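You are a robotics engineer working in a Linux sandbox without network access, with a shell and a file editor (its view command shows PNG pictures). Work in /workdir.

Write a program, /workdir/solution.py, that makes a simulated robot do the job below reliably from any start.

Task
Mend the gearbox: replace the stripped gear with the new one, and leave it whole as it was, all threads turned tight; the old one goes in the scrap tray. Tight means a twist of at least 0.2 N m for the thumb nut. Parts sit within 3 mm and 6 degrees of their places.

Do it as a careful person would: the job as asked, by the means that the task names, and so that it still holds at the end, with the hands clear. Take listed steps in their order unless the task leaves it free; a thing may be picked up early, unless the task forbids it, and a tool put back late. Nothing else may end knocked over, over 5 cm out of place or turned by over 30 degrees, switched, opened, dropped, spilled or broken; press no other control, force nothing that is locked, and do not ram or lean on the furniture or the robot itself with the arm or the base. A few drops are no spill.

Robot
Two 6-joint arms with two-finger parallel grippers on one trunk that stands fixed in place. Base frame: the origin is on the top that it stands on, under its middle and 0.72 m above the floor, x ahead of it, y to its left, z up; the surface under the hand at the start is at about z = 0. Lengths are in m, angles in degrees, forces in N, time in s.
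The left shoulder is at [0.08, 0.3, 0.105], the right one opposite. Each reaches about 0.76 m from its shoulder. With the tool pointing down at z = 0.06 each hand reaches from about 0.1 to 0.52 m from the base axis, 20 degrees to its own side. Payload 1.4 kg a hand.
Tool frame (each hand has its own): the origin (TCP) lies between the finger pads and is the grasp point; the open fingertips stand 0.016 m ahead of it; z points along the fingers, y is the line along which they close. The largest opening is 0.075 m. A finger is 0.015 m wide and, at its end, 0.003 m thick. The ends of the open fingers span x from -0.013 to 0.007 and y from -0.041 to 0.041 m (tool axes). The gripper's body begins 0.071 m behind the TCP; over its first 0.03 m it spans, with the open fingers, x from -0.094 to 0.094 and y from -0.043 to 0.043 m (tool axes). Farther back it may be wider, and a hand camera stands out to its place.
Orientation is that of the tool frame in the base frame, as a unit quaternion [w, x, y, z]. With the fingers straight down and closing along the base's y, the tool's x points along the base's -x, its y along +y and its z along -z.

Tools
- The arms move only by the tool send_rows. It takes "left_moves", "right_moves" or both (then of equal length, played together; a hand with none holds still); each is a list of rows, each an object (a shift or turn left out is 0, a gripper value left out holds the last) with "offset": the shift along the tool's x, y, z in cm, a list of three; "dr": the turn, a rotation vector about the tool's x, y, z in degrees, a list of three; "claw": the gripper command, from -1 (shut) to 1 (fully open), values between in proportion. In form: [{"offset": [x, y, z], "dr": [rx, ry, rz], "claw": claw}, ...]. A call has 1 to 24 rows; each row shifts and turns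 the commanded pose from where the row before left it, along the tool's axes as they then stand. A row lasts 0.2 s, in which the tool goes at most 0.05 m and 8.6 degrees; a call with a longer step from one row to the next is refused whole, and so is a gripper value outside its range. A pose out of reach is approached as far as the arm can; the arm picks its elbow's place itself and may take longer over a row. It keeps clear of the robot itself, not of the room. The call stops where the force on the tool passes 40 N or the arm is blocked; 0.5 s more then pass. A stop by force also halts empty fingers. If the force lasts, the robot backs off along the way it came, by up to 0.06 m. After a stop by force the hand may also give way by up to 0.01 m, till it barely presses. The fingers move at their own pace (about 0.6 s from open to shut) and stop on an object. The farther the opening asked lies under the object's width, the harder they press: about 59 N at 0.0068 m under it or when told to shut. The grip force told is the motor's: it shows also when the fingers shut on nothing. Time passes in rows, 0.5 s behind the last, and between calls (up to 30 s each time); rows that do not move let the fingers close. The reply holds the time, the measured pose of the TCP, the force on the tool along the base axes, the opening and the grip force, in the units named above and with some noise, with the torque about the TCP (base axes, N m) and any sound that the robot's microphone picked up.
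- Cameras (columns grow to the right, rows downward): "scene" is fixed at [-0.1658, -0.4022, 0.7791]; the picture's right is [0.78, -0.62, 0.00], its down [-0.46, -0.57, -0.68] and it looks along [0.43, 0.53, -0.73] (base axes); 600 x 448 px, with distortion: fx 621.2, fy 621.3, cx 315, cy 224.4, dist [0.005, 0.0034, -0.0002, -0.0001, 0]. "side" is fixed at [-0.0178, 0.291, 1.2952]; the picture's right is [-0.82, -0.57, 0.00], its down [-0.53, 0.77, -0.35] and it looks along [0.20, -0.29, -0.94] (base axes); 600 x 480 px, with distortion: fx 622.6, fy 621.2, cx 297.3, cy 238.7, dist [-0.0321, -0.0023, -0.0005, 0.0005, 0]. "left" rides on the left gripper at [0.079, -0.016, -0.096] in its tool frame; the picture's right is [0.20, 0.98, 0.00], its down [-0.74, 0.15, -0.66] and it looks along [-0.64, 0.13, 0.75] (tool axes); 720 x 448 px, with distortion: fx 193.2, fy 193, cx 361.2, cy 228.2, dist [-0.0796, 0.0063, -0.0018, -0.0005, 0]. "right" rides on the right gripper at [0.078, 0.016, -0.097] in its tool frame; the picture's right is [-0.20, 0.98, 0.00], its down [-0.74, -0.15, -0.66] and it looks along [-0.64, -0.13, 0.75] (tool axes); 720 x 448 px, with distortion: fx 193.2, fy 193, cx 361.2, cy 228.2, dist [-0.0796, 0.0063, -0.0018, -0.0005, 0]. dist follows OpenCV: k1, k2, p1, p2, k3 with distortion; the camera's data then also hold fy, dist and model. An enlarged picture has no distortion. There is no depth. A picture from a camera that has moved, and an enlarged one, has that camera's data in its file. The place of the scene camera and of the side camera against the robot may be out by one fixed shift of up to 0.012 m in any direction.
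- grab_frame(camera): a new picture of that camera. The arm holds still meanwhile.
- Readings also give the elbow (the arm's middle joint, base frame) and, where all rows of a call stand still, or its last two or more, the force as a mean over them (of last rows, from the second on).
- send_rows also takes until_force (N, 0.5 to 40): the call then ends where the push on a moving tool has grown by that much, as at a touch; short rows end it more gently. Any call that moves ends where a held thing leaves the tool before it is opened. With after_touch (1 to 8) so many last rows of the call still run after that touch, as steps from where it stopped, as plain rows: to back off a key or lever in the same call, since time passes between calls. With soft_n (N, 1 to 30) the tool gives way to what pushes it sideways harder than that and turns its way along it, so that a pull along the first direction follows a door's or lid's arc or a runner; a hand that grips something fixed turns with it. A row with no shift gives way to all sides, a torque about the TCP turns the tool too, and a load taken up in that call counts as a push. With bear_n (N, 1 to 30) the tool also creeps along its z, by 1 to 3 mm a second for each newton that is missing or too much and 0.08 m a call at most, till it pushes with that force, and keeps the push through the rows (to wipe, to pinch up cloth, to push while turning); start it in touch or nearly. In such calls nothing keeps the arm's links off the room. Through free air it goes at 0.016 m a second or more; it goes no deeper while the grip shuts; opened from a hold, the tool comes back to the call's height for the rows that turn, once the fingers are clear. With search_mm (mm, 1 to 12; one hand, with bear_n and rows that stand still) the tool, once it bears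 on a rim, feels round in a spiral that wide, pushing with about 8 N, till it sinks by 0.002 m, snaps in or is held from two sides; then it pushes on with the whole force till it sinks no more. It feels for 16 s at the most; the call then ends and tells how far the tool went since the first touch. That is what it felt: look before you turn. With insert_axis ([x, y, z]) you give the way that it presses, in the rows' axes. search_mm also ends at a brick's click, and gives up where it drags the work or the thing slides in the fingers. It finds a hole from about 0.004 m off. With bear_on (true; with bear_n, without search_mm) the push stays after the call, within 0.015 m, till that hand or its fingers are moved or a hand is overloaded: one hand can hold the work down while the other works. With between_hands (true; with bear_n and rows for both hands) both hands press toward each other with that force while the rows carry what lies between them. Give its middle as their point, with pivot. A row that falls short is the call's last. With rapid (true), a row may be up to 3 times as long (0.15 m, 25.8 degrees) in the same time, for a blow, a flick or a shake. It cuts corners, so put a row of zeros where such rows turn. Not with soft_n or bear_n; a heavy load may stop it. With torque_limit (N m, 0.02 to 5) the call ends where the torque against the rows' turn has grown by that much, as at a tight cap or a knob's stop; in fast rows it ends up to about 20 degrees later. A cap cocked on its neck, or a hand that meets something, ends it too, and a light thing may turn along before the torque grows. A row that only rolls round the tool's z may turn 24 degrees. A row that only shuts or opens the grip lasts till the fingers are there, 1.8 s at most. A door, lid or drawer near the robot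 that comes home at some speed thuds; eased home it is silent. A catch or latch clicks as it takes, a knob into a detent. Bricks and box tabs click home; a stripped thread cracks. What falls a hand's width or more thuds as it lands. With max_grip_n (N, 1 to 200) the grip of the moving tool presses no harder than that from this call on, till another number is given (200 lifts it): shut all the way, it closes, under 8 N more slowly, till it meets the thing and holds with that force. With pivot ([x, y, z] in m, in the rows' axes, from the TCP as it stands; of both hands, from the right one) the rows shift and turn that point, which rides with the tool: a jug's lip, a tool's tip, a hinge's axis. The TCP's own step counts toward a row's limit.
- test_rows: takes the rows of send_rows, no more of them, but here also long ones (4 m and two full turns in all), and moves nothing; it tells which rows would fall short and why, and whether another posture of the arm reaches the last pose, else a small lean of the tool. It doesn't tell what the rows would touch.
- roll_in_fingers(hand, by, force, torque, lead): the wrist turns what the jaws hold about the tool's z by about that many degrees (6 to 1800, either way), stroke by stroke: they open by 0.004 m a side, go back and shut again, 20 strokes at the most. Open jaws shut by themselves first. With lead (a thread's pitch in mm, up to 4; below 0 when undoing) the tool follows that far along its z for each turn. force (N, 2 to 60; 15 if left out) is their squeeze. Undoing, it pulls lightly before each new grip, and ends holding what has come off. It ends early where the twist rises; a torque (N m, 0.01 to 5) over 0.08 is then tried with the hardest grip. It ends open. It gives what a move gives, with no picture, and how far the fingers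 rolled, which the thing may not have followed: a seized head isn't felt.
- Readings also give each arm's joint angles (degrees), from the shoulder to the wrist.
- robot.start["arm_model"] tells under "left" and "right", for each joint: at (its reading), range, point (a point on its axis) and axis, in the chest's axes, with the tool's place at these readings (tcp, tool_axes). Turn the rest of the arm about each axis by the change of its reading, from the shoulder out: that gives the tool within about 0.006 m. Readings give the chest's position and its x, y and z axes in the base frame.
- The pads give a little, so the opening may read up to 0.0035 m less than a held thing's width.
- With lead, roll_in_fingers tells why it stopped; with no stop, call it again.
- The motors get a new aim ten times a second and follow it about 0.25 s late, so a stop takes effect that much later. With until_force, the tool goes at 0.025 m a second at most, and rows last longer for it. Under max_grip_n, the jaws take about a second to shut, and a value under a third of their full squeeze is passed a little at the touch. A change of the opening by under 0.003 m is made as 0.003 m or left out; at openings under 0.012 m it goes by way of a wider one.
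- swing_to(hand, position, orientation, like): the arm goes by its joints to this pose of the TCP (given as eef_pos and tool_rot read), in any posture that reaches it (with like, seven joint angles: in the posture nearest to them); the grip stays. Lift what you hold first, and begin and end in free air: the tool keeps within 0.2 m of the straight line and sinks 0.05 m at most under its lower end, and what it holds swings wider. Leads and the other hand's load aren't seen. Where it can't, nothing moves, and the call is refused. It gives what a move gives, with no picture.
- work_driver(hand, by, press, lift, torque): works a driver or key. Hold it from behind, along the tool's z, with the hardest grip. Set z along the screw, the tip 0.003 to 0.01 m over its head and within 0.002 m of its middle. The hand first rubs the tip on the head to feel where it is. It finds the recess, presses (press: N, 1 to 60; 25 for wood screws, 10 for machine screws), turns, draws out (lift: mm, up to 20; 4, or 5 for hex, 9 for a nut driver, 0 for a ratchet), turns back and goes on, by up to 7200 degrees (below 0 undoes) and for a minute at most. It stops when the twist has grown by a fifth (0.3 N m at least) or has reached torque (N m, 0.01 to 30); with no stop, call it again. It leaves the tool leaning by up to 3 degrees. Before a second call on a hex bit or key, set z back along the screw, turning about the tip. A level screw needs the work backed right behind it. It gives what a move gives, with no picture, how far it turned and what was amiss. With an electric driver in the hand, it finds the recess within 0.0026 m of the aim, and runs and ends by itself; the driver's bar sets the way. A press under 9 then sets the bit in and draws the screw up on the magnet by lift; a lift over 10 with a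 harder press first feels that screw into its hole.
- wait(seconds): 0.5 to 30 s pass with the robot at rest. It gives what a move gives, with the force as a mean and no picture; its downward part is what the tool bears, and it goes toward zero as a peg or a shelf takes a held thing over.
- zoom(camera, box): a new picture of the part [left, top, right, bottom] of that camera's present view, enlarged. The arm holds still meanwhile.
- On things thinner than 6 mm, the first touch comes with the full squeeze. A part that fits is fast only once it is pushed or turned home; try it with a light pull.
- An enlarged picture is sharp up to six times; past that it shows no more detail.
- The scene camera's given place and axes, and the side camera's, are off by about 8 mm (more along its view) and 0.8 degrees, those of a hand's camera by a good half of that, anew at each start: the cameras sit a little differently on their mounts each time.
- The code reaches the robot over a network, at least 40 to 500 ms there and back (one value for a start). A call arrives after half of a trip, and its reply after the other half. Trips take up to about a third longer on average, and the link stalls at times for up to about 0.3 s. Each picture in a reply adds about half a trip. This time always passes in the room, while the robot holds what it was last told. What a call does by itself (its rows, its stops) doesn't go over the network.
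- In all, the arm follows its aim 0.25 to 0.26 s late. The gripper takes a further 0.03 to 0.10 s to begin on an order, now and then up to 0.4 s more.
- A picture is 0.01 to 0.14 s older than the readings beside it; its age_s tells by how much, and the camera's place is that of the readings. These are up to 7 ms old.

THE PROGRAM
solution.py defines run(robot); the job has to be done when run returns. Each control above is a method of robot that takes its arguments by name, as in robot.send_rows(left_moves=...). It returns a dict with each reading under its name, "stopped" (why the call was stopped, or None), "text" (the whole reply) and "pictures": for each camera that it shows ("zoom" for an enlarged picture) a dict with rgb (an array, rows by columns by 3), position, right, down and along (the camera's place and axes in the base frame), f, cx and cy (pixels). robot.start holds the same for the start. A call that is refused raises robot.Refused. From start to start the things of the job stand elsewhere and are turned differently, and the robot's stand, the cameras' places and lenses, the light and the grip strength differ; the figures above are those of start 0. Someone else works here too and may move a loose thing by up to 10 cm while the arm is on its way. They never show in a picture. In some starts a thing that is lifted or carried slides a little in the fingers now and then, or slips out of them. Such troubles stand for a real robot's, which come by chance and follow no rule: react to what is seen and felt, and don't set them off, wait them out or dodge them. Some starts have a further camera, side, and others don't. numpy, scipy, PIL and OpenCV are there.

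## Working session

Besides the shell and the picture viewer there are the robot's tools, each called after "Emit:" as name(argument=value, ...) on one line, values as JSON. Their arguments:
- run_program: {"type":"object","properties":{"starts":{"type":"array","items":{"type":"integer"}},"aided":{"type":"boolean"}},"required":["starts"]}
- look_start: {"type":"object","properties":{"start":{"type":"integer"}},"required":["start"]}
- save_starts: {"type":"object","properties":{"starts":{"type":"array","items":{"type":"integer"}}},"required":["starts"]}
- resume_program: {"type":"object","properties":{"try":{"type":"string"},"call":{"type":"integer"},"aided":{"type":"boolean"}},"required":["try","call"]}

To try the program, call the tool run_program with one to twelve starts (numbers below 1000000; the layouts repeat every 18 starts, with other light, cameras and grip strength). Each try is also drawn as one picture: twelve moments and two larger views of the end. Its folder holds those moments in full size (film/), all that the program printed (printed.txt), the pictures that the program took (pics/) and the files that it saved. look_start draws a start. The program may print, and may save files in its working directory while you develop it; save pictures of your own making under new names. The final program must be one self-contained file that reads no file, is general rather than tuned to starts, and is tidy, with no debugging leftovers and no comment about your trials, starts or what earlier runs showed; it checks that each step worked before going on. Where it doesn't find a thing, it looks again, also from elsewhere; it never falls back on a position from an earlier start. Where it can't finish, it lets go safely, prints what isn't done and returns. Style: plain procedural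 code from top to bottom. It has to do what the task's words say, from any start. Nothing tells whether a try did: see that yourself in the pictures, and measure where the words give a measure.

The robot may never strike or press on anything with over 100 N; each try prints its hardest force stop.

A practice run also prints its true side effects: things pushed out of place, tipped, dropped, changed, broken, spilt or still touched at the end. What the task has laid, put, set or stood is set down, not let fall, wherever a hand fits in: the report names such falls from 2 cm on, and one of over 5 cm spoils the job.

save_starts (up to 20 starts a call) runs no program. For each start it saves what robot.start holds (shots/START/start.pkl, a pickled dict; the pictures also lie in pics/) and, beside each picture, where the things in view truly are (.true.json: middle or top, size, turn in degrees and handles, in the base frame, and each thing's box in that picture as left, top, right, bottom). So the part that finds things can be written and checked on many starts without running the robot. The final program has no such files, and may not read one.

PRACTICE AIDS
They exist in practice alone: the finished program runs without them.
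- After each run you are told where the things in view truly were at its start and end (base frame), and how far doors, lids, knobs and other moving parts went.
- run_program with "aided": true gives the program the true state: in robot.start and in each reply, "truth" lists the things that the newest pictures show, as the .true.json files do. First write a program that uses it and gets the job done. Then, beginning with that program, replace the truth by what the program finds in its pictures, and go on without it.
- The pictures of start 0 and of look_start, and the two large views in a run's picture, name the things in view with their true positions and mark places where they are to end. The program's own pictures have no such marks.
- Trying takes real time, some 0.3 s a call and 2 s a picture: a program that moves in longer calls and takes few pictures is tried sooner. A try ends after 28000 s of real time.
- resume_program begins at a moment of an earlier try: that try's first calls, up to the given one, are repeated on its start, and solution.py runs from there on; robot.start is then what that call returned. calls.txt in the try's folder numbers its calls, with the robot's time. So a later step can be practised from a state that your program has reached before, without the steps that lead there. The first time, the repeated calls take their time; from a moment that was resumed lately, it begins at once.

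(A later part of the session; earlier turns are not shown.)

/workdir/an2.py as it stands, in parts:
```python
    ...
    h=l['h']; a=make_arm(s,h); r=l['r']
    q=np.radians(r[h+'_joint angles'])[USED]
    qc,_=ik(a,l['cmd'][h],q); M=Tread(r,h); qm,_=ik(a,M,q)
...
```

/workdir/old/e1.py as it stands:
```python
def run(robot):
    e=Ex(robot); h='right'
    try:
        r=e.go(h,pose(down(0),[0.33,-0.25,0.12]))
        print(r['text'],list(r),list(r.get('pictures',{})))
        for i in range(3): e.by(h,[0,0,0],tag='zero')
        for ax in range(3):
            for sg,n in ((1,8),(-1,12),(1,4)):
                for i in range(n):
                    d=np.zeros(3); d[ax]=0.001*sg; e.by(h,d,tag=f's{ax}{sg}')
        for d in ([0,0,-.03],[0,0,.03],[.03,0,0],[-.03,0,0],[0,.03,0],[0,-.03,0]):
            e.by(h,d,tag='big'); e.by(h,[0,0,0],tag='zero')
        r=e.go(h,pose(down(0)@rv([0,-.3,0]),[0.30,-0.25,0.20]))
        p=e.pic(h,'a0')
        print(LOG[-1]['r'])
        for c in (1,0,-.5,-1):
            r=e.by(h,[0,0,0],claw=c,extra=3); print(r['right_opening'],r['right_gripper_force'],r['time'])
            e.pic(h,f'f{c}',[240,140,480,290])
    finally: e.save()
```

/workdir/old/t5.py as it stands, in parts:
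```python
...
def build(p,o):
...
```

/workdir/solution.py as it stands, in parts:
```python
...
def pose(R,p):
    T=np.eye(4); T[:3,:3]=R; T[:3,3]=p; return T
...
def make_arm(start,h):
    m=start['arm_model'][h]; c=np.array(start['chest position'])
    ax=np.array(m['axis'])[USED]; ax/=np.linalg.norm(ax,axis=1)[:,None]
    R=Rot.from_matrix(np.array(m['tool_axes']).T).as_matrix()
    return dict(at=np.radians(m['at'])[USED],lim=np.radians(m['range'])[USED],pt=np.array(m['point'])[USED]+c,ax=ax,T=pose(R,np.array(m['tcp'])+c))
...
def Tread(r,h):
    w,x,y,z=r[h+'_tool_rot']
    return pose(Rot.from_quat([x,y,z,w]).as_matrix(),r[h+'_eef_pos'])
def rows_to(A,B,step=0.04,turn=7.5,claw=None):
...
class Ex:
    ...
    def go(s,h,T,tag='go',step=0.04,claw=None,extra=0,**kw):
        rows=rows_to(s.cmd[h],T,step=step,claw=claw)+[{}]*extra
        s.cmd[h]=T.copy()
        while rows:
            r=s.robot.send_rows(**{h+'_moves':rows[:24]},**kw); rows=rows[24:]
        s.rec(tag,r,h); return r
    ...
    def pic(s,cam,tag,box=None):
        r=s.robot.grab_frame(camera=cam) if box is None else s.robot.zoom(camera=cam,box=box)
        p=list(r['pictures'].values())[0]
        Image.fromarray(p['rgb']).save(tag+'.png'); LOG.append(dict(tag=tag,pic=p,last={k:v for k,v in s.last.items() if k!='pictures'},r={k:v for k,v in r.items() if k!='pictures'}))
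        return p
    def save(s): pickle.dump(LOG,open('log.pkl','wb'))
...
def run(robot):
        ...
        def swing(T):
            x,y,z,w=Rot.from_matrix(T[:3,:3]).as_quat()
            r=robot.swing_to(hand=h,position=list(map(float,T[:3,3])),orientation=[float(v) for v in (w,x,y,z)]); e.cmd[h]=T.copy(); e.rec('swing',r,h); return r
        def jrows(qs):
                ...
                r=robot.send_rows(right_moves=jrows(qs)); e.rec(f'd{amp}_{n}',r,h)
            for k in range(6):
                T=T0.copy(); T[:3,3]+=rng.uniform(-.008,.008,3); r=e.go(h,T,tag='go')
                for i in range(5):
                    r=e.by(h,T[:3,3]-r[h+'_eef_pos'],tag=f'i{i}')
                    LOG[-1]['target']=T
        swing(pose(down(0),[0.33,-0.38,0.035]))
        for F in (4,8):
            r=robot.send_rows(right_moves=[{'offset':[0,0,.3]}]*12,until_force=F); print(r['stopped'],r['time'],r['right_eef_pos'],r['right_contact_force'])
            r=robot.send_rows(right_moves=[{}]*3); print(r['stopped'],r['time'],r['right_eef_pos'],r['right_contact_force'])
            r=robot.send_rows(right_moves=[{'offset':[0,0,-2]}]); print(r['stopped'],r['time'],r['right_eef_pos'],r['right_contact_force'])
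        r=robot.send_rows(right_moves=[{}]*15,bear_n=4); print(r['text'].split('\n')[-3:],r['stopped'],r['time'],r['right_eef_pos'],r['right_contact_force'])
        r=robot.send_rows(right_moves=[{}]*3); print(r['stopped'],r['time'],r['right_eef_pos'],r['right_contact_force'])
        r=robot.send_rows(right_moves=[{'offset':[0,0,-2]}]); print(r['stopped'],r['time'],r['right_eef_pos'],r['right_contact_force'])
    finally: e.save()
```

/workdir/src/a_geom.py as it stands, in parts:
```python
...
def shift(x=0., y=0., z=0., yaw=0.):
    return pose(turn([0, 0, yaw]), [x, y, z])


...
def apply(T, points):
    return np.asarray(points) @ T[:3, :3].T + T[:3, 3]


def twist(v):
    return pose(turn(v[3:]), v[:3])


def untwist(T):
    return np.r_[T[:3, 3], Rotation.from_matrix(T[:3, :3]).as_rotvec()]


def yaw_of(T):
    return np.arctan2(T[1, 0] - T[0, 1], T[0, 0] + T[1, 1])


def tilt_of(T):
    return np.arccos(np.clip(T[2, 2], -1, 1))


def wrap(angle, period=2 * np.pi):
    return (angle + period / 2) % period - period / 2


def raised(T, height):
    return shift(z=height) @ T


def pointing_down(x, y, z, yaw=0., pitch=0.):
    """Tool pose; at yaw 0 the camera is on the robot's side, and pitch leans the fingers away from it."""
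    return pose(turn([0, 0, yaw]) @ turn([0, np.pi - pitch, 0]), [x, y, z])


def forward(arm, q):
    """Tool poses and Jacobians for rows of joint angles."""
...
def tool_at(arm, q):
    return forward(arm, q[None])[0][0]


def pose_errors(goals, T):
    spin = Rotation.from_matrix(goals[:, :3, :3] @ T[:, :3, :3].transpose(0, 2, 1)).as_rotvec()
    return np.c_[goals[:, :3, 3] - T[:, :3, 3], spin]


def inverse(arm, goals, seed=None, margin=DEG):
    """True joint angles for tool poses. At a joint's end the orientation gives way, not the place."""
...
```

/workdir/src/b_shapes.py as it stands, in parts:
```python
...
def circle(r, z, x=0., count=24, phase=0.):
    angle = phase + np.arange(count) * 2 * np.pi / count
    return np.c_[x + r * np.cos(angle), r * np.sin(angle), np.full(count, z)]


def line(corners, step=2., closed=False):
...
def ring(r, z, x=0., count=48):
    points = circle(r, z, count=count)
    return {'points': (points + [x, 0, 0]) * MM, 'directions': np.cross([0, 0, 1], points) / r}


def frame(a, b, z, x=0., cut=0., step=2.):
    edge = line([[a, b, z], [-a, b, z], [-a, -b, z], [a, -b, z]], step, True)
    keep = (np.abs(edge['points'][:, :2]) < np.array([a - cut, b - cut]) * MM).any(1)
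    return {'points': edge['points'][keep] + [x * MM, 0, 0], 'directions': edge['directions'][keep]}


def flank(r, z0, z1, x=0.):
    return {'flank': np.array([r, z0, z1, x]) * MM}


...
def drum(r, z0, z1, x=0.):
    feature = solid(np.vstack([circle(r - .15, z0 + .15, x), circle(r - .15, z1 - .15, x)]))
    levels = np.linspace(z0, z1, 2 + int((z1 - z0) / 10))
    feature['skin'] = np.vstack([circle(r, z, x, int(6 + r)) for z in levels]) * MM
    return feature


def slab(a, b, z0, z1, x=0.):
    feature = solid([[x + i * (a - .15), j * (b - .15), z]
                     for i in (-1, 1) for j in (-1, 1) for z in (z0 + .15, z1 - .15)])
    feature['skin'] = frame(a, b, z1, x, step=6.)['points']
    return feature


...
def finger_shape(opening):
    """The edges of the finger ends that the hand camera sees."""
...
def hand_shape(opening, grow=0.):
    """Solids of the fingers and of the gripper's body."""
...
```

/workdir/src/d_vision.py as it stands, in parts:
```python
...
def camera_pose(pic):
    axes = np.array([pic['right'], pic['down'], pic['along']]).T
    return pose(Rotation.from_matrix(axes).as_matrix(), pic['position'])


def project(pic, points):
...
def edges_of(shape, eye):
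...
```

```bash
cd /workdir; cat > src/c_parts.py <<'E'


# ---------------------------------------------------------------- the parts
# The gearbox's x axis runs from the motor to the spool; each part's origin is the middle of its foot.

X_NUT, X_MOTOR, X_BLUE, X_GREEN, X_RED = 112., -67., -24.5, 18., 60.5


def toothed(profile, count, z, step):
    """An outline that repeats a profile of (angle in degrees, radius) count times."""
    corners = [[r * np.cos(a), r * np.sin(a), z] for k in range(count)
               for a, r in ((angle * DEG + 2 * np.pi * k / count, r) for angle, r in profile)]
    return line(corners, step, True)


BASE = [frame(130, 40, 14), frame(130, 40, 0), slab(130, 40, 0, 14),
        drum(32, 14, 23, X_RED), drum(9, 23, 55, X_RED), drum(7.5, 55, 75, X_RED), drum(6, 75, 94, X_RED)]
for x_pin in (-X_NUT, X_NUT):
    BASE += [drum(8, 14, 56, x_pin), flank(8, 16, 54, x_pin), drum(2.7, 56, 76, x_pin)]
for x_pin in (X_BLUE, X_GREEN):
    BASE += [drum(4, 14, 62, x_pin)]
BASE += [drum(8, 14, 24, X_BLUE)]

COVER = [frame(128, 24, 7, cut=5), frame(128, 24, 0, cut=5), slab(128, 24, 0, 7), slab(22.5, 22.5, 7, 14, X_MOTOR),
         frame(22.5, 22.5, 7, X_MOTOR, 3), ring(5.2, 7, X_BLUE, 24), ring(5.2, 7, X_GREEN, 24)]
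SPOOL = [ring(21, 26), ring(21, 18), ring(21, 0), drum(21, 18, 26), drum(21, 0, 3.5), drum(17, 3.5, 18)]
SPOOL_HEX = [line(circle(6.5, 26, count=6), 1., True)]
MOTOR = [drum(17, 47, 93), ring(17, 92.5), flank(17, 48, 92), ring(17, 85), ring(17.1, 75), ring(17.1, 56.5),
         slab(19, 19, 29, 47), drum(14, 0, 29)]
MOTOR_BLOCK = [frame(19, 19, 46.7, cut=2)]
COLLAR = [ring(12, 10), ring(12, 0), flank(12, 1, 9), drum(12, 0, 10)]
SPACER = [ring(8, 10), ring(8, 0), ring(4.7, 10, count=24), flank(8, 1, 9), drum(8, 0, 10)]
NUT = [ring(3.4, 14, count=24), drum(13, 3, 14)]
NUT_LOBES = [toothed(((0, 13.8), (10, 12.8)), 18, 13.8, 1.2)]
GEAR = [ring(9, 31), ring(4.7, 31, count=24), flank(9, 21, 30), drum(9, 20, 31), drum(28, 10, 20), drum(14, 0, 10)]
GEAR_TEETH = [toothed(((-3.5, 28), (-1, 31.8), (1, 31.8), (3.5, 28)), 30, 18.5, 2.)]


def part_kind(body, detail, period, seat, entry, width, tip, height, radius, free=True):
    """detail: edges that repeat every period degrees; seat: x and z in the gearbox; entry: height of its
    foot when it comes clear; width and tip: where it is gripped; free: any turn about z will do."""
    return {'body': body, 'detail': detail, 'period': period * DEG, 'seat': shift(seat[0] * MM, 0, seat[1] * MM),
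            'entry': entry * MM, 'width': width * MM, 'tip': tip * MM, 'height': height * MM,
            'radius': radius * MM, 'free': free}


KINDS = {
    'spool': part_kind(SPOOL, SPOOL_HEX, 60, (X_RED, 75), 94, 42, 9, 26, 21, False),
    'motor': part_kind(MOTOR, MOTOR_BLOCK, 90, (X_MOTOR, 34), 70, 34, 58, 96, 27, False),
    'collar': part_kind(COLLAR, [], 360, (X_RED, 63), 94, 24, 3, 10, 12),
    'nut by the motor': part_kind(NUT, NUT_LOBES, 20, (-X_NUT, 63), 76, 27.5, 8, 14, 14),
    'nut by the spool': part_kind(NUT, NUT_LOBES, 20, (X_NUT, 63), 76, 27.5, 5, 14, 14),
    'cover': part_kind(COVER, [], 360, (0, 56), 94, 48, 0, 14, 130, False),
    'spacer': part_kind(SPACER, [], 360, (X_GREEN, 45), 62, 16, 3, 10, 8),
    'blue gear': part_kind(GEAR, GEAR_TEETH, 12, (X_BLUE, 24), 62, 18, 23, 31, 32),
    'stripped gear': part_kind(GEAR, GEAR_TEETH, 12, (X_GREEN, 14), 62, 18, 23, 31, 32),
    'new gear': part_kind(GEAR, GEAR_TEETH, 12, (X_GREEN, 14), 62, 18, 23, 31, 32),
}


def seated(shape, seat):
    """A part's shape in the gearbox's frame."""
    move = seat[:3, 3]
    moved = []
    for feature in shape:
        feature = dict(feature)
        for key in ('points', 'skin'):
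            if key in feature:
                feature[key] = feature[key] + move
        if 'flank' in feature:
            feature['flank'] = feature['flank'] + [0, move[2], move[2], move[0]]
        if 'planes' in feature:
            planes = feature['planes']
            feature['planes'] = np.c_[planes[:, :3], planes[:, 3] - planes[:, :3] @ move]
        moved.append(feature)
    return moved


def skin_of(shape):
    return np.vstack([feature['skin'] for feature in shape if 'skin' in feature])
E
cat > src/e_arm.py <<'E'


# ---------------------------------------------------------------- what the program knows
# The world is a dict. Its filter holds, for each arm, the lasting and the passing error of the six
# joint readings, and then the gearbox's x, y and yaw.

LASTING = np.array([1.5, 1.5, 2., 2., 2., 2.]) * DEG
PASSING = np.array([.15, .15, .2, .4, .4, .4]) * DEG


class Unfinished(Exception):
    """A step could not be done."""


def read_pose(reply, hand):
    w, x, y, z = reply[hand + '_tool_rot']
    return pose(Rotation.from_quat([x, y, z, w]).as_matrix(), reply[hand + '_eef_pos'])


def new_world(robot):
    world = {'robot': robot, 'arms': {}, 'parts': {}, 'state': np.zeros(27), 'tray': None, 'map': None,
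             'doubt': np.diag(np.r_[LASTING, PASSING, LASTING, PASSING, .05, .05, .3] ** 2)}
    chest = np.array(robot.start['chest position'])
    for index, hand in enumerate(HANDS):
        model = robot.start['arm_model'][hand]
        axis = np.array(model['axis'])[JOINTS]
        tool = Rotation.from_matrix(np.array(model['tool_axes']).T).as_matrix()
        pic = robot.start['pictures'][hand]
        world['arms'][hand] = {
            'hand': hand, 'slot': 12 * index, 'side': 1 - 2 * index,
            'at': np.radians(model['at'])[JOINTS], 'range': np.radians(model['range'])[JOINTS],
            'point': np.array(model['point'])[JOINTS] + chest, 'tool': pose(tool, model['tcp'] + chest),
            'axis': axis / np.linalg.norm(axis, axis=1, keepdims=True),
            'mount': inv(read_pose(robot.start, hand)) @ camera_pose(pic), 'lens': pic,
            'offset': np.zeros(6), 'bias': np.zeros(6), 'holds': None, 'synced': False}
    take_readings(world, robot.start)
    for arm in world['arms'].values():
        arm['sent'] = arm['q'].copy()
    return world


def take_readings(world, reply):
    for hand, arm in world['arms'].items():
        q = np.radians(reply[hand + '_joint angles'])[JOINTS]
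        T, J = forward(arm, q[None])
        weight = 1 / np.array([1e-4] * 3 + [1.5e-3] * 3)
        A, error = J[0] * weight[:, None], pose_errors(read_pose(reply, hand)[None], T)[0] * weight
        arm['q'] = q + np.linalg.solve(A.T @ A + np.eye(6) / 6e-4 ** 2, A.T @ error)
        arm['opening'] = reply[hand + '_opening']
        arm['force'] = np.array(reply[hand + '_contact_force'])


def tool_pose(arm):
    """Where the tool truly is."""
    return tool_at(arm, arm['q'] + arm['offset'])


def aim_of(arm):
    """Where the tool would truly be if the joints had no friction."""
    return tool_at(arm, arm['sent'] + arm['bias'] + arm['offset'])


def box_pose(world):
    return shift(*world['state'][24:26], 0, world['state'][26])


def set_state(world, state, doubt):
    world['state'], world['doubt'] = state, doubt
    for arm in world['arms'].values():
        arm['offset'] = state[arm['slot']:arm['slot'] + 6] + state[arm['slot'] + 6:arm['slot'] + 12]


def let_drift(world, arm, travel):
    """The errors of the readings change as the joints travel."""
    keep, noise = np.ones(27), np.zeros(27)
    slot = arm['slot']
    keep[slot + 6:slot + 12] = np.exp(-(travel + .1 * travel.max()) / (6 * DEG))
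    noise[slot + 6:slot + 12] = PASSING ** 2 * (1 - keep[slot + 6:slot + 12] ** 2)
    noise[slot:slot + 6] = (.2 * DEG) ** 2 * travel
    set_state(world, world['state'] * keep, world['doubt'] * np.outer(keep, keep) + np.diag(noise))


def box_may_have_moved(world, distance):
    world['doubt'][24:, 24:] += np.diag([distance, distance, 8 * distance]) ** 2


def learn_from_box(world, arm, q, fit):
    """Updates the filter with the gearbox's pose as the arm's camera saw it from joint readings q."""
    def expected(state):
        slot = arm['slot']
        camera = tool_at(arm, q + state[slot:slot + 6] + state[slot + 6:slot + 12]) @ arm['mount']
        return untwist(inv(fit['T']) @ inv(camera) @ shift(*state[24:26], 0, state[26]))

    noise = np.linalg.inv(fit['info'] + np.eye(6)) * 2 + np.diag([1e-4] * 3 + [1e-3] * 3) ** 2
    start, state = world['state'], world['state']
    for _ in range(2):
        error = expected(state)
        H = np.stack([(expected(state + v) - error) / 1e-5 for v in np.eye(27) * 1e-5], 1)
        surprise = -error - H @ (start - state)
        if surprise @ np.linalg.solve(H @ world['doubt'] @ H.T + noise, surprise) > 40:
            box_may_have_moved(world, np.linalg.norm(surprise[:3]) + .1 * abs(surprise[5]))
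        gain = world['doubt'] @ H.T @ np.linalg.inv(H @ world['doubt'] @ H.T + noise)
        state = start + gain @ surprise
    doubt = world['doubt'] - gain @ H @ world['doubt']
    set_state(world, state, (doubt + doubt.T) / 2)


# ---------------------------------------------------------------- moving

def call(world, name, **arguments):
    reply = getattr(world['robot'], name)(**arguments)
    take_readings(world, reply)
    return reply


def lost_aim(arm):
    arm['sent'], arm['synced'] = arm['q'].copy(), False


def sync(world, arm):
    """After a call that moved the commanded pose by itself, tells the robot anew where the tool is."""
    if arm['synced']:
        return
    arm['sent'] = np.clip(arm['q'], arm['range'][:, 0] + DEG / 2, arm['range'][:, 1] - DEG / 2)
    T = tool_at(arm, arm['sent'])
    x, y, z, w = Rotation.from_matrix(T[:3, :3]).as_quat().tolist()
    try:
        call(world, 'swing_to', hand=arm['hand'], position=T[:3, 3].tolist(), orientation=[w, x, y, z],
             like=np.degrees(np.insert(arm['sent'], 2, 0)).tolist())
    except world['robot'].Refused:
        return
    arm['synced'] = True


def play(world, arm, route, claw=None, **options):
    """Sends a route of joint commands as rows; tells whether it was stopped on the way."""
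    route = np.vstack([arm['sent'], route])
    steps = np.diff(route, axis=0)
    fine = [route[0]]
    for q, step in zip(route, steps):
        move = untwist(inv(tool_at(arm, q)) @ tool_at(arm, q + step))
        count = 1 + int(max(np.linalg.norm(move[:3]) / .045, np.linalg.norm(move[3:]) / (8 * DEG)))
        fine += [q + step * (k + 1) / count for k in range(count)]
    poses = forward(arm, np.array(fine))[0]
    moves = [untwist(inv(a) @ b) for a, b in zip(poses, poses[1:])]
    rows = [{'offset': (100 * move[:3]).round(5).tolist(), 'dr': (move[3:] / DEG).round(5).tolist()} for move in moves]
    if claw is not None:
        rows[0]['claw'] = claw
    let_drift(world, arm, np.maximum(np.ptp(route, axis=0) - 2 * DEG, np.abs(steps.sum(0))))
    for first in range(0, len(rows), 24):
        reply = call(world, 'send_rows', **{arm['hand'] + '_moves': rows[first:first + 24]}, **options)
        if reply['stopped']:
            lost_aim(arm)
            return True
    arm['sent'] = route[-1]
    return False


def commands_for(arm, q):
    return np.clip(q - arm['offset'] - arm['bias'], arm['range'][:, 0] + DEG / 2, arm['range'][:, 1] - DEG / 2)


def route_through(arm, goals, pace):
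    """Joint commands for straight lines through true tool poses, at pace m/s."""
    q, start, route = arm['sent'] + arm['bias'] + arm['offset'], aim_of(arm), []
    for goal in goals:
        end = inverse(arm, [goal], margin=DEG / 2)[0][0]
        length = np.linalg.norm(goal[:3, 3] - start[:3, 3])
        count = 1 + int(max(length / (.2 * pace), np.abs(end - q).max() / (7 * DEG)))
        share = np.arange(1, count + 1)[:, None] / count
        between = q + (end - q) * share
        poses = forward(arm, between)[0]
        poses[:, :3, 3] = start[:3, 3] + (goal[:3, 3] - start[:3, 3]) * share
        away = poses[:-1, :2, 3] - arm['point'][0, :2]
        poses[:-1, :2, 3] += away * np.maximum(0, .15 / np.linalg.norm(away, axis=1, keepdims=True) - 1)
        route.append(commands_for(arm, inverse(arm, poses, between, DEG / 2)[0]))
        q, start = end, goal
    return np.vstack(route)


def glide(world, arm, *goals, pace=.15, claw=None, **options):
    return play(world, arm, route_through(arm, goals, pace), claw, **options)


def settle(world, arm, goal, size=1.6 * DEG, count=14):
    """Goes to the goal and ends with a fading quiver of the joints, which works their friction off."""
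    sync(world, arm)
    route = route_through(arm, [goal], .1)
    fade = np.array([(1 - k / count) * (-1) ** k for k in range(count + 1)])[:, None]
    quiver = np.clip(route[-1] + size * fade * [.7, 1, -1, 1, 1, 1], *(arm['range'] + [DEG / 4, -DEG / 4]).T)
    if play(world, arm, np.vstack([route, quiver])):
        raise Unfinished('the %s hand met something' % arm['hand'])
    arm['bias'] += .5 * np.clip(arm['q'] - arm['sent'] - arm['bias'], -DEG, DEG)


def claw_for(opening):
    return float(np.clip(2 * opening / .075 - 1, -1, 1))


def set_jaws(world, arm, opening, **options):
    call(world, 'send_rows', **{arm['hand'] + '_moves': [{'claw': claw_for(opening)}]}, **options)


# ---------------------------------------------------------------- looking with a hand camera

def zoom_on(world, arm, points):
    """An enlarged picture of points that are given in the tool's frame."""
    lens = arm['lens']
    height, width = lens['rgb'].shape[:2]
    pixels = np.clip(project(lens, apply(inv(arm['mount']), points)), [110, 4], [width - 110, height - 4])
    low, high = pixels.min(0), pixels.max(0)
    size = np.array([1, height / width]) * np.clip(max((high - low) * [1, width / height]) + 16, width / 6, width)
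    corner = np.clip((low + high - size) / 2, 0, [width, height] - size)
    box = np.r_[corner, corner + size].round().astype(int).tolist()
    pic = world['robot'].zoom(camera=arm['hand'], box=box)['pictures']['zoom']
    pic['q'] = arm['q'].copy()
    return pic


def hand_body(arm):
    return hand_shape(arm['opening'], 1.2), inv(arm['mount'])


def locate_camera(world, arm):
    """Finds the camera's true place in the tool's frame from the fingers at two openings."""
    given = inv(arm['mount'])
    for _ in range(3):
        information, pull = np.diag(1 / np.array([.004] * 3 + [.005] * 3) ** 2), np.zeros(6)
        fits = []
        for opening in (.03, .075):
            set_jaws(world, arm, opening)
            shape = finger_shape(arm['opening'])
            pic = zoom_on(world, arm, edges_of(shape, None)[0])
            guesses = [fit['T'] for fit in fits] + [given]
            fits.append(find_shape(pic, shape, guesses, [], [.005] * 3 + [.006] * 3, .012))
            information = information + fits[-1]['info']
            pull = pull + fits[-1]['info'] @ untwist(inv(given) @ fits[-1]['T'])
        if min(fit['share'] for fit in fits) > .55:
            arm['mount'] = inv(given @ twist(np.linalg.solve(information, pull)))
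            return
        glide(world, arm, shift(-.02, 0, .01) @ aim_of(arm) @ shift(yaw=-.3 * arm['side']))
    raise Unfinished('the %s camera does not show its fingers' % arm['hand'])


def box_shape(world):
    shape = list(BASE)
    for name, part in world['parts'].items():
        if part['where'] == 'box':
            shape += seated(KINDS[name]['body'], KINDS[name]['seat'])
    return shape


def bodies_around(world, arm, skip=()):
    """What may hide things from the arm's camera."""
    to_camera = inv(tool_pose(arm) @ arm['mount'])
    bodies = [hand_body(arm)]
    if 'box' not in skip:
        bodies.append((box_shape(world), to_camera @ box_pose(world)))
    for name, part in world['parts'].items():
        if name not in skip and part['where'] == 'table':
            bodies.append((KINDS[name]['body'], to_camera @ part['T']))
        elif name not in skip and name == arm['holds']:
            bodies.append((KINDS[name]['body'], inv(arm['mount']) @ part['in hand']))
    return bodies


def look_at_box(world, arm, span=.008):
    """Refines where the gearbox is against the hand; gives the picture, or None if it isn't seen there."""
    shape = box_shape(world)
    pic = zoom_on(world, arm, apply(inv(tool_pose(arm)) @ box_pose(world), skin_of(shape)))
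    guess = inv(tool_pose(arm) @ arm['mount']) @ box_pose(world)
    others = bodies_around(world, arm, ['box'])
    fit = find_shape(pic, shape, [guess], others, [span] * 3 + [4 * span] * 3, span)
    if fit['share'] < .55:
        guesses = [guess @ shift(yaw=angle * DEG) for angle in (0, -4, 4, -8, 8)]
        fit = max(fit, find_shape(pic, shape, guesses, others, [.02] * 3 + [.1] * 3, .03), key=lambda f: f['good'])
    if fit['share'] < .45 or fit['good'] < 80:
        return None
    learn_from_box(world, arm, arm['q'], fit)
    pic['box'] = fit['T']
    return pic


def fit_part(pic, name, guess, others, spread, span):
    """Fits a part, trying the turns at which its teeth, lobes or flats may stand."""
    kind = KINDS[name]
    turns = [0, -.25, .25, .5] if kind['detail'] else [0]
    guesses = [guess @ shift(yaw=k * kind['period']) for k in turns]
    return find_shape(pic, kind['body'] + kind['detail'], guesses, others, spread, span)


def look_in_hand(world, arm):
    """Refines how the held part sits in the fingers; tells whether it is seen there."""
    name = arm['holds']
    part, kind = world['parts'][name], KINDS[name]
    pic = zoom_on(world, arm, apply(part['in hand'], skin_of(kind['body'])))
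    guess = inv(arm['mount']) @ part['in hand']
    fit = fit_part(pic, name, guess, [hand_body(arm)], [.002] * 3 + [2 * DEG] * 2 + [.3], .003)
    if fit['share'] < .4:
        return False
    part['in hand'] = arm['mount'] @ fit['T']
    return True
E
cat > src/f_plan.py <<'E'


# ---------------------------------------------------------------- planning

FIXTURES = np.vstack([circle(r * MM, z, x) + [0, y, 0]
                      for x, y, r, top in ((0, 0, 50, .06), (0, 0, 30, .4), (.06, .3, 55, .16), (.06, -.3, 55, .16))
                      for z in np.arange(0, top + .01, .02)])


def obstacles(world, skip=()):
    """Points on everything that the hand has to keep clear of."""
    points = [FIXTURES, apply(box_pose(world), skin_of(BASE))]
    for name, part in world['parts'].items():
        if name not in skip and part['where'] in ('box', 'table'):
            points.append(apply(part_pose(world, name), skin_of(KINDS[name]['body'])))
    if world['tray'] is not None:
        points.append(apply(world['tray'], frame(75, 55, 30, step=8.)['points']))
    if world['map'] is not None:
        points.append(world['map']['obstacles'])
    return np.vstack(points)


def part_pose(world, name):
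    part = world['parts'][name]
    return box_pose(world) @ KINDS[name]['seat'] if part['where'] == 'box' else part['T']


def clearance(T, hand, points):
    """How far the hand, with its camera, is at least from the points."""
    local = apply(inv(T), points[np.linalg.norm(points[:, :2] - T[:2, 3], axis=1) < .16])
    if not len(local):
        return .1
    gaps = [(local @ feature['planes'][:, :3].T + feature['planes'][:, 3]).max(1).min() for feature in hand]
    return min(gaps + [np.linalg.norm(local - [.09, 0, -.107], axis=1).min() - .04])


def grasp_pose(name, yaw, pitch):
    """The tool's pose in the part's frame."""
    lift = .004 * abs(np.sin(pitch))
    return pointing_down(0, 0, KINDS[name]['tip'] + .004 + lift, yaw, pitch) @ shift(-.001 * (name[:3] != 'nut'), 0, -.012)


def grasp_costs(arm, name, T, grasps, lift, points):
    """The cost of holding the part at T, and up to lift above it, with each grasp."""
    poses = T @ np.array(grasps)
    cost = np.zeros(len(grasps))
    for height in (0, lift):
        q, error = inverse(arm, raised(poses, height), margin=DEG)
        q = q - arm['offset']
        spare = np.minimum(q - arm['range'][:, 0], arm['range'][:, 1] - q).min(1) / DEG
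        cost += np.maximum(0, 6 - spare) ** 2 / 8 + 3 * np.linalg.norm(error[:, 3:], axis=1) / DEG
        cost += 1e3 * (np.linalg.norm(error[:, :3], axis=1) > .001) + np.maximum(0, 35 - q[:, 2] / DEG) / 4
    hand = hand_shape(KINDS[name]['width'] + .016)
    for i in np.flatnonzero(cost < 30):
        gap = clearance(poses[i], hand, points) / MM
        cost[i] += np.clip(8 - gap, 0, None) ** 2 / 12 + 1e3 * (gap < 0)
    return cost + 5 * np.linalg.norm(T[:2, 3] - arm['point'][0, :2])


def plan_move(world, name, start, goal, hands=HANDS):
    """The best way to carry a part from start to goal, as (cost, arm, grasp, goal turned as need be)."""
    kind = KINDS[name]
    yaws = np.arange(0, 360, 180 if name == 'cover' else 10) * DEG
    period = 10 * DEG if kind['free'] or goal[2, 3] < .01 and name != 'cover' else kind['period']
    points = obstacles(world, [name])
    best = (np.inf, None, None, None)
    for arm in (world['arms'][hand] for hand in hands):
        if max(np.linalg.norm(T[:2, 3] - arm['point'][0, :2]) for T in (start, goal)) > .56:
            continue
        for pitch in np.array([0] if name[:3] == 'nut' else [0, 6, -6, 12, -12, 20]) * DEG:
            if abs(pitch) / DEG / 3 > best[0] - 3:
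                continue
            grasps = [grasp_pose(name, yaw, pitch) for yaw in yaws]
            costs = []
            for T in (start, goal):
                in_box = T[2, 3] > .01
                lift = kind['entry'] - kind['seat'][2, 3] + .012 if in_box else .03
                costs.append(grasp_costs(arm, name, T, grasps, lift, points))
                if in_box and name != 'cover':
                    costs[-1] += 1.5 * np.cos(yaws + yaw_of(T) - world['state'][26]) ** 2
            for i, j in np.ndindex(len(yaws), len(yaws)):
                spin = wrap(yaws[j] - yaws[i])
                cost = costs[0][i] + costs[1][j] + abs(pitch) / DEG / 3 + .3 * abs(spin)
                if cost < best[0] and abs(wrap(spin, period)) < DEG:
                    best = (cost, arm, grasps[i], goal @ shift(yaw=spin))
    return best


def carry_height(world, arm, goal):
    """The height at which the tool, and what it holds, passes over everything on the way to goal."""
    start, name = tool_pose(arm), arm['holds']
    below, reach = .016, .06
    if name:
        below = max(below, world['parts'][name]['in hand'][2, 3] + .1 * KINDS[name]['radius'])
        reach = max(reach, KINDS[name]['radius'] + .025)
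    points = obstacles(world)[len(FIXTURES):]
    way = goal[:2, 3] - start[:2, 3]
    along = np.clip((points[:, :2] - start[:2, 3]) @ way / (way @ way + 1e-9), 0, 1)
    beside = np.linalg.norm(points[:, :2] - start[:2, 3] - along[:, None] * way, axis=1)
    return np.max(points[:, 2] - .9 * np.maximum(0, beside - reach), initial=.01) + below + .018


def travel(world, arm, goal, claw=None):
    """Up, across and down to the goal."""
    sync(world, arm)
    start = aim_of(arm)
    top = carry_height(world, arm, goal)
    stops = [raised(T, top - T[2, 3]) for T in (start, goal) if T[2, 3] < top - .003]
    if glide(world, arm, *stops, goal, claw=claw):
        raise Unfinished('the %s hand met something on its way' % arm['hand'])


def rest_pose(arm):
    return pointing_down(.2, .4 * arm['side'], .15, .5 * arm['side'])


def take_turn(world, arm):
    """Gets the other arm out of the way."""
    for other in world['arms'].values():
        if other is not arm and np.linalg.norm(aim_of(other)[:3, 3] - rest_pose(other)[:3, 3]) > .03:
            travel(world, other, rest_pose(other))
E
cat > dev/debug.py <<'E'


# ======== development hooks
import pickle, time, os
from PIL import Image
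np.set_printoptions(precision=2, suppress=True, linewidth=200)
UNIT = np.array([1000] * 3 + [1 / DEG] * 3)
DBG = {'n': 0, 'log': [], 'time': 0, 'pics': 0, 'text': ''}


def say(*a):
    with open('trace.txt', 'a') as f:
        print('[%d %.0fs]' % (DBG['n'], DBG['time']), *a, file=f)


def spy(robot, first=0):
    DBG['n'] = first

    class Spy:
        Refused = robot.Refused
        start = robot.start

        def __getattr__(self, name):
            def method(**k):
                DBG['n'] += 1
                try:
                    r = getattr(robot, name)(**k)
                except robot.Refused as e:
                    say('REFUSED', name, e)
                    raise
                DBG['time'] = r.get('time', DBG['time'])
                DBG['text'] = r['text']
                extra = [l for l in r['text'].split('\n') if not l.startswith(('time', 'left_', 'right_', 'chest', 'taken', 'left joints', 'right joints'))]
                if r['stopped'] or extra:
                    say(name, (r['stopped'] or '')[:110], '|'.join(extra)[:300])
                for p in r.get('pictures', {}).values():
                    p['n'] = DBG['n']
                    p['file'] = 'p%04d.png' % DBG['n']
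                    Image.fromarray(p['rgb']).save(p['file'], compress_level=1)
                DBG['log'].append({'n': DBG['n'], 'call': name, 'args': k, 'reply': {a: b for a, b in r.items() if a not in ('pictures', 'text')}})
                return r
            return method
    return Spy()


def lean(pic):
    return {k: v for k, v in pic.items() if k not in ('rgb', 'tones', 'grain', 'classes')}


_find_shape = find_shape


def find_shape(pic, shape, guesses, others, spread, span):
    import sys
    fit = _find_shape(pic, shape, guesses, others, spread, span)
    f = sys._getframe(1)
    who = f.f_code.co_name
    if who == 'fit_part':
        who = f.f_back.f_code.co_name + ':' + f.f_locals['name']
    w = DBG.get('world')
    if 'n' in pic:
        say('  fit', who, 'p%d' % pic['n'], 'share %.2f good %d' % (fit['share'], fit['good']), untwist(inv(guesses[0]) @ fit['T']) * UNIT)
        DBG['log'].append({'n': DBG['n'], 'fit': who, 'pic': lean(pic), 'T': fit['T'], 'guess': guesses[0], 'share': fit['share'], 'info': fit['info'],
                           'inbox': [n for n, p in w['parts'].items() if p['where'] == 'box'] if w else [],
                           'arms': {h: {k: (v.copy() if hasattr(v, 'copy') else v) for k, v in a.items() if k in ('q', 'offset', 'mount', 'opening', 'holds', 'sent')} for h, a in w['arms'].items()} if w else {},
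                           'inhand': {n: p['in hand'].copy() for n, p in w['parts'].items() if p['where'] == 'hand'} if w else {},
                           'box': box_pose(w) if w else None})
    return fit


def checkpoint(world, tag=''):
    say('CHECKPOINT', tag)
    pickle.dump({k: v for k, v in world.items() if k != 'robot'}, open('ck%d.pkl' % DBG['n'], 'wb'))


def restore(robot, folder, n):
    world = pickle.load(open('/workdir/runs/%s/ck%d.pkl' % (folder, n), 'rb'))
    world['robot'] = spy(robot, n)
    DBG['world'] = world
    return world


def snap(world, point, half=.07, camera='scene'):
    p = world['first'][camera]
    c = apply(inv(camera_pose(p)), point)
    u = project(p, c)
    h = half * p['f'] / c[2]
    world['robot'].zoom(camera=camera, box=[int(u[0] - h), int(u[1] - h * .75), int(u[0] + h), int(u[1] + h * .75)])
    say('  snap', camera)


def dump():
    pickle.dump(DBG['log'], open('log.pkl', 'wb'))
E
cat > dev/x1.py <<'E'


def hover(world, arm, target):
    for _ in range(4):
        settle(world, arm, target())
        look_at_box(world, arm)
        e = untwist(inv(target()) @ tool_pose(arm))
        say('hover', e * UNIT, 'bias', arm['bias'] / DEG, 'off', arm['offset'] / DEG)
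        if np.linalg.norm(e[:2]) < .001: break


def rough_take(world, name, spot):
    kind = KINDS[name]
    cost, arm, G, goal = plan_move(world, name, part_pose(world, name), spot, ['right'])
    say('PLAN', name, cost, yaw_of(G @ inv(pointing_down(0, 0, 0))) / DEG, tilt_of(G @ inv(pointing_down(0, 0, 0))) / DEG)
    up = kind['height'] - kind['tip'] + .012
    travel(world, arm, raised(part_pose(world, name) @ G, up + .01), claw_for(kind['width'] + .018))
    look_at_box(world, arm)
    hover(world, arm, lambda: raised(part_pose(world, name) @ G, up))
    glide(world, arm, part_pose(world, name) @ G, pace=.04)
    say('down', untwist(inv(part_pose(world, name) @ G) @ tool_pose(arm)) * UNIT, (arm['q'] - arm['sent']) / DEG)
    look_at_box(world, arm)
    say('down', untwist(inv(part_pose(world, name) @ G) @ tool_pose(arm)) * UNIT)
    return arm, G, goal


def rough_lift(world, arm, name, G):
    kind = KINDS[name]; part = world['parts'][name]
    part['in hand'] = inv(G); part['where'] = 'hand'; arm['holds'] = name
    top = raised(box_pose(world) @ kind['seat'] @ G, kind['entry'] - kind['seat'][2, 3] + .008)
    glide(world, arm, top, pace=.03, until_force=15)
    say('lifted', untwist(inv(top) @ tool_pose(arm)) * UNIT, arm['force'], arm['opening'])
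    box_may_have_moved(world, .001)
    look_in_hand(world, arm); look_at_box(world, arm)


def rough_park(world, arm, name, goal):
    part = world['parts'][name]; kind = KINDS[name]
    T = goal @ inv(part['in hand'])
    travel(world, arm, raised(T, .015)); settle(world, arm, raised(T, .012))
    glide(world, arm, raised(T, -.015), pace=.015, until_force=4)
    part['T'] = tool_pose(arm) @ part['in hand']
    say('put', untwist(inv(goal) @ part['T']) * UNIT, arm['force'])
    set_jaws(world, arm, kind['width'] + .02)
    part['where'] = 'table'; arm['holds'] = None
    glide(world, arm, raised(tool_pose(arm), kind['height'] - kind['tip'] + .02), pace=.08)
    pic = zoom_on(world, arm, apply(inv(tool_pose(arm)) @ part['T'], skin_of(kind['body']) * [1.5, 1.5, 1]))
    fit_part(pic, name, inv(tool_pose(arm) @ arm['mount']) @ part['T'], bodies_around(world, arm, [name]), [.004] * 3 + [2 * DEG] * 2 + [.3], .006)
    checkpoint(world, name)


def run(robot):
    try:
        world = new_world(spy(robot)); DBG['world'] = world; world['first'] = robot.start['pictures']
        world['state'][24:] = .316, -.17, -76 * DEG
        for name in KINDS: world['parts'][name] = {'where': 'box'}
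        world['parts']['new gear'] = {'where': 'table', 'T': shift(.176, -.063, 0)}
        arm = world['arms']['right']
        glide(world, arm, raised(aim_of(arm), .04))
        travel(world, arm, pointing_down(.29, -.2, .17, .1, .15))
        locate_camera(world, arm); say(arm['mount'][:3, 3] * 1000)
        look_at_box(world, arm, .02)
        take_turn(world, arm)
        for name, spot in (('spool', (.36, -.39)), ('motor', (.22, -.47)), ('collar', (.29, -.42))):
            arm, G, goal = rough_take(world, name, shift(*spot))
            set_jaws(world, arm, 0); say('grip', arm['opening'], arm['force'])
            rough_lift(world, arm, name, G)
            snap(world, tool_pose(arm)[:3, 3] - [0, 0, .03])
            rough_park(world, arm, name, goal)
        arm, G, goal = rough_take(world, 'nut by the spool', shift(.25, -.36))
        checkpoint(world, 'at nut')
        for k in range(3):
            call(world, 'roll_in_fingers', hand='right', by=-360, force=25, lead=-1)
            say(untwist(inv(part_pose(world, 'nut by the spool') @ G) @ tool_pose(arm)) * UNIT, arm['opening'])
            snap(world, part_pose(world, 'nut by the spool')[:3, 3], .04)
            look_at_box(world, arm)
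        checkpoint(world, 'end')
    finally:
        dump()
E
cat > build.sh <<'E'
#!/bin/bash
# build.sh [dev files...]
cd /workdir; cat src/*.py "$@" > solution.py; python3 -m py_compile solution.py
E
chmod +x build.sh; ./build.sh dev/debug.py dev/x1.py
```

```text
(no output)
```

Emit:
run_program(starts=[4])

```text
start 4: the program ran to its end; ended at 354 s after 84 calls; force stops 0; side effects: none; picture: runs/007_start4/film.png
truly, at the start (base frame, m): gearbox base middle [0.316, -0.17, 0.038], turned -76.0 degrees; output gear middle [0.331, -0.228, 0.054], turned -76.0 degrees; spacer middle [0.31, -0.146, 0.019], turned -76.0 degrees; gear middle [0.176, -0.063, 0.016], turned 59.0 degrees; blue gear middle [0.31, -0.146, 0.04], turned -76.0 degrees; pillar middle [0.289, -0.061, 0.035], turned -76.0 degrees; pillar middle [0.344, -0.279, 0.035], turned -76.0 degrees; gearbox cover middle [0.316, -0.17, 0.063], turned -76.0 degrees; shaft collar middle [0.331, -0.228, 0.068], turned -76.0 degrees; thumb nut middle [0.289, -0.061, 0.07], turned -76.0 degrees; thumb nut middle [0.344, -0.279, 0.07], turned -76.0 degrees; winch motor middle [0.3, -0.105, 0.082], turned -76.0 degrees; spool middle [0.331, -0.228, 0.088], turned -76.0 degrees; stripped gear middle [0.321, -0.187, 0.03], turned -76.0 degrees; scrap tray top [0.324, 0.16, 0.004], turned -87.0 degrees; scrap tray middle [0.324, 0.16, 0.015], turned -87.0 degrees
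truly, at the end (base frame, m): gearbox base middle [0.317, -0.17, 0.038], turned -76.0 degrees; output gear middle [0.332, -0.228, 0.054], turned -76.0 degrees; spacer middle [0.311, -0.146, 0.019], turned -76.0 degrees; gear middle [0.176, -0.063, 0.016], turned 59.0 degrees; blue gear middle [0.311, -0.146, 0.04], turned -76.0 degrees; pillar middle [0.289, -0.061, 0.035], turned -75.0 degrees; pillar middle [0.345, -0.278, 0.035], turned -75.0 degrees; gearbox cover middle [0.317, -0.17, 0.063], turned -75.0 degrees; shaft collar middle [0.307, -0.42, 0.005], turned 0.0 degrees; thumb nut middle [0.289, -0.061, 0.07], turned -75.0 degrees; thumb nut middle [0.345, -0.278, 0.07], turned 98.0 degrees; winch motor middle [0.236, -0.468, 0.048], turned -8.0 degrees; spool middle [0.376, -0.388, 0.013], turned -34.0 degrees; stripped gear middle [0.321, -0.187, 0.03], turned -76.0 degrees; scrap tray top [0.324, 0.16, 0.004], turned -87.0 degrees; leaflet middle [0.515, -0.109, 0.133], turned -93.0 degrees
```

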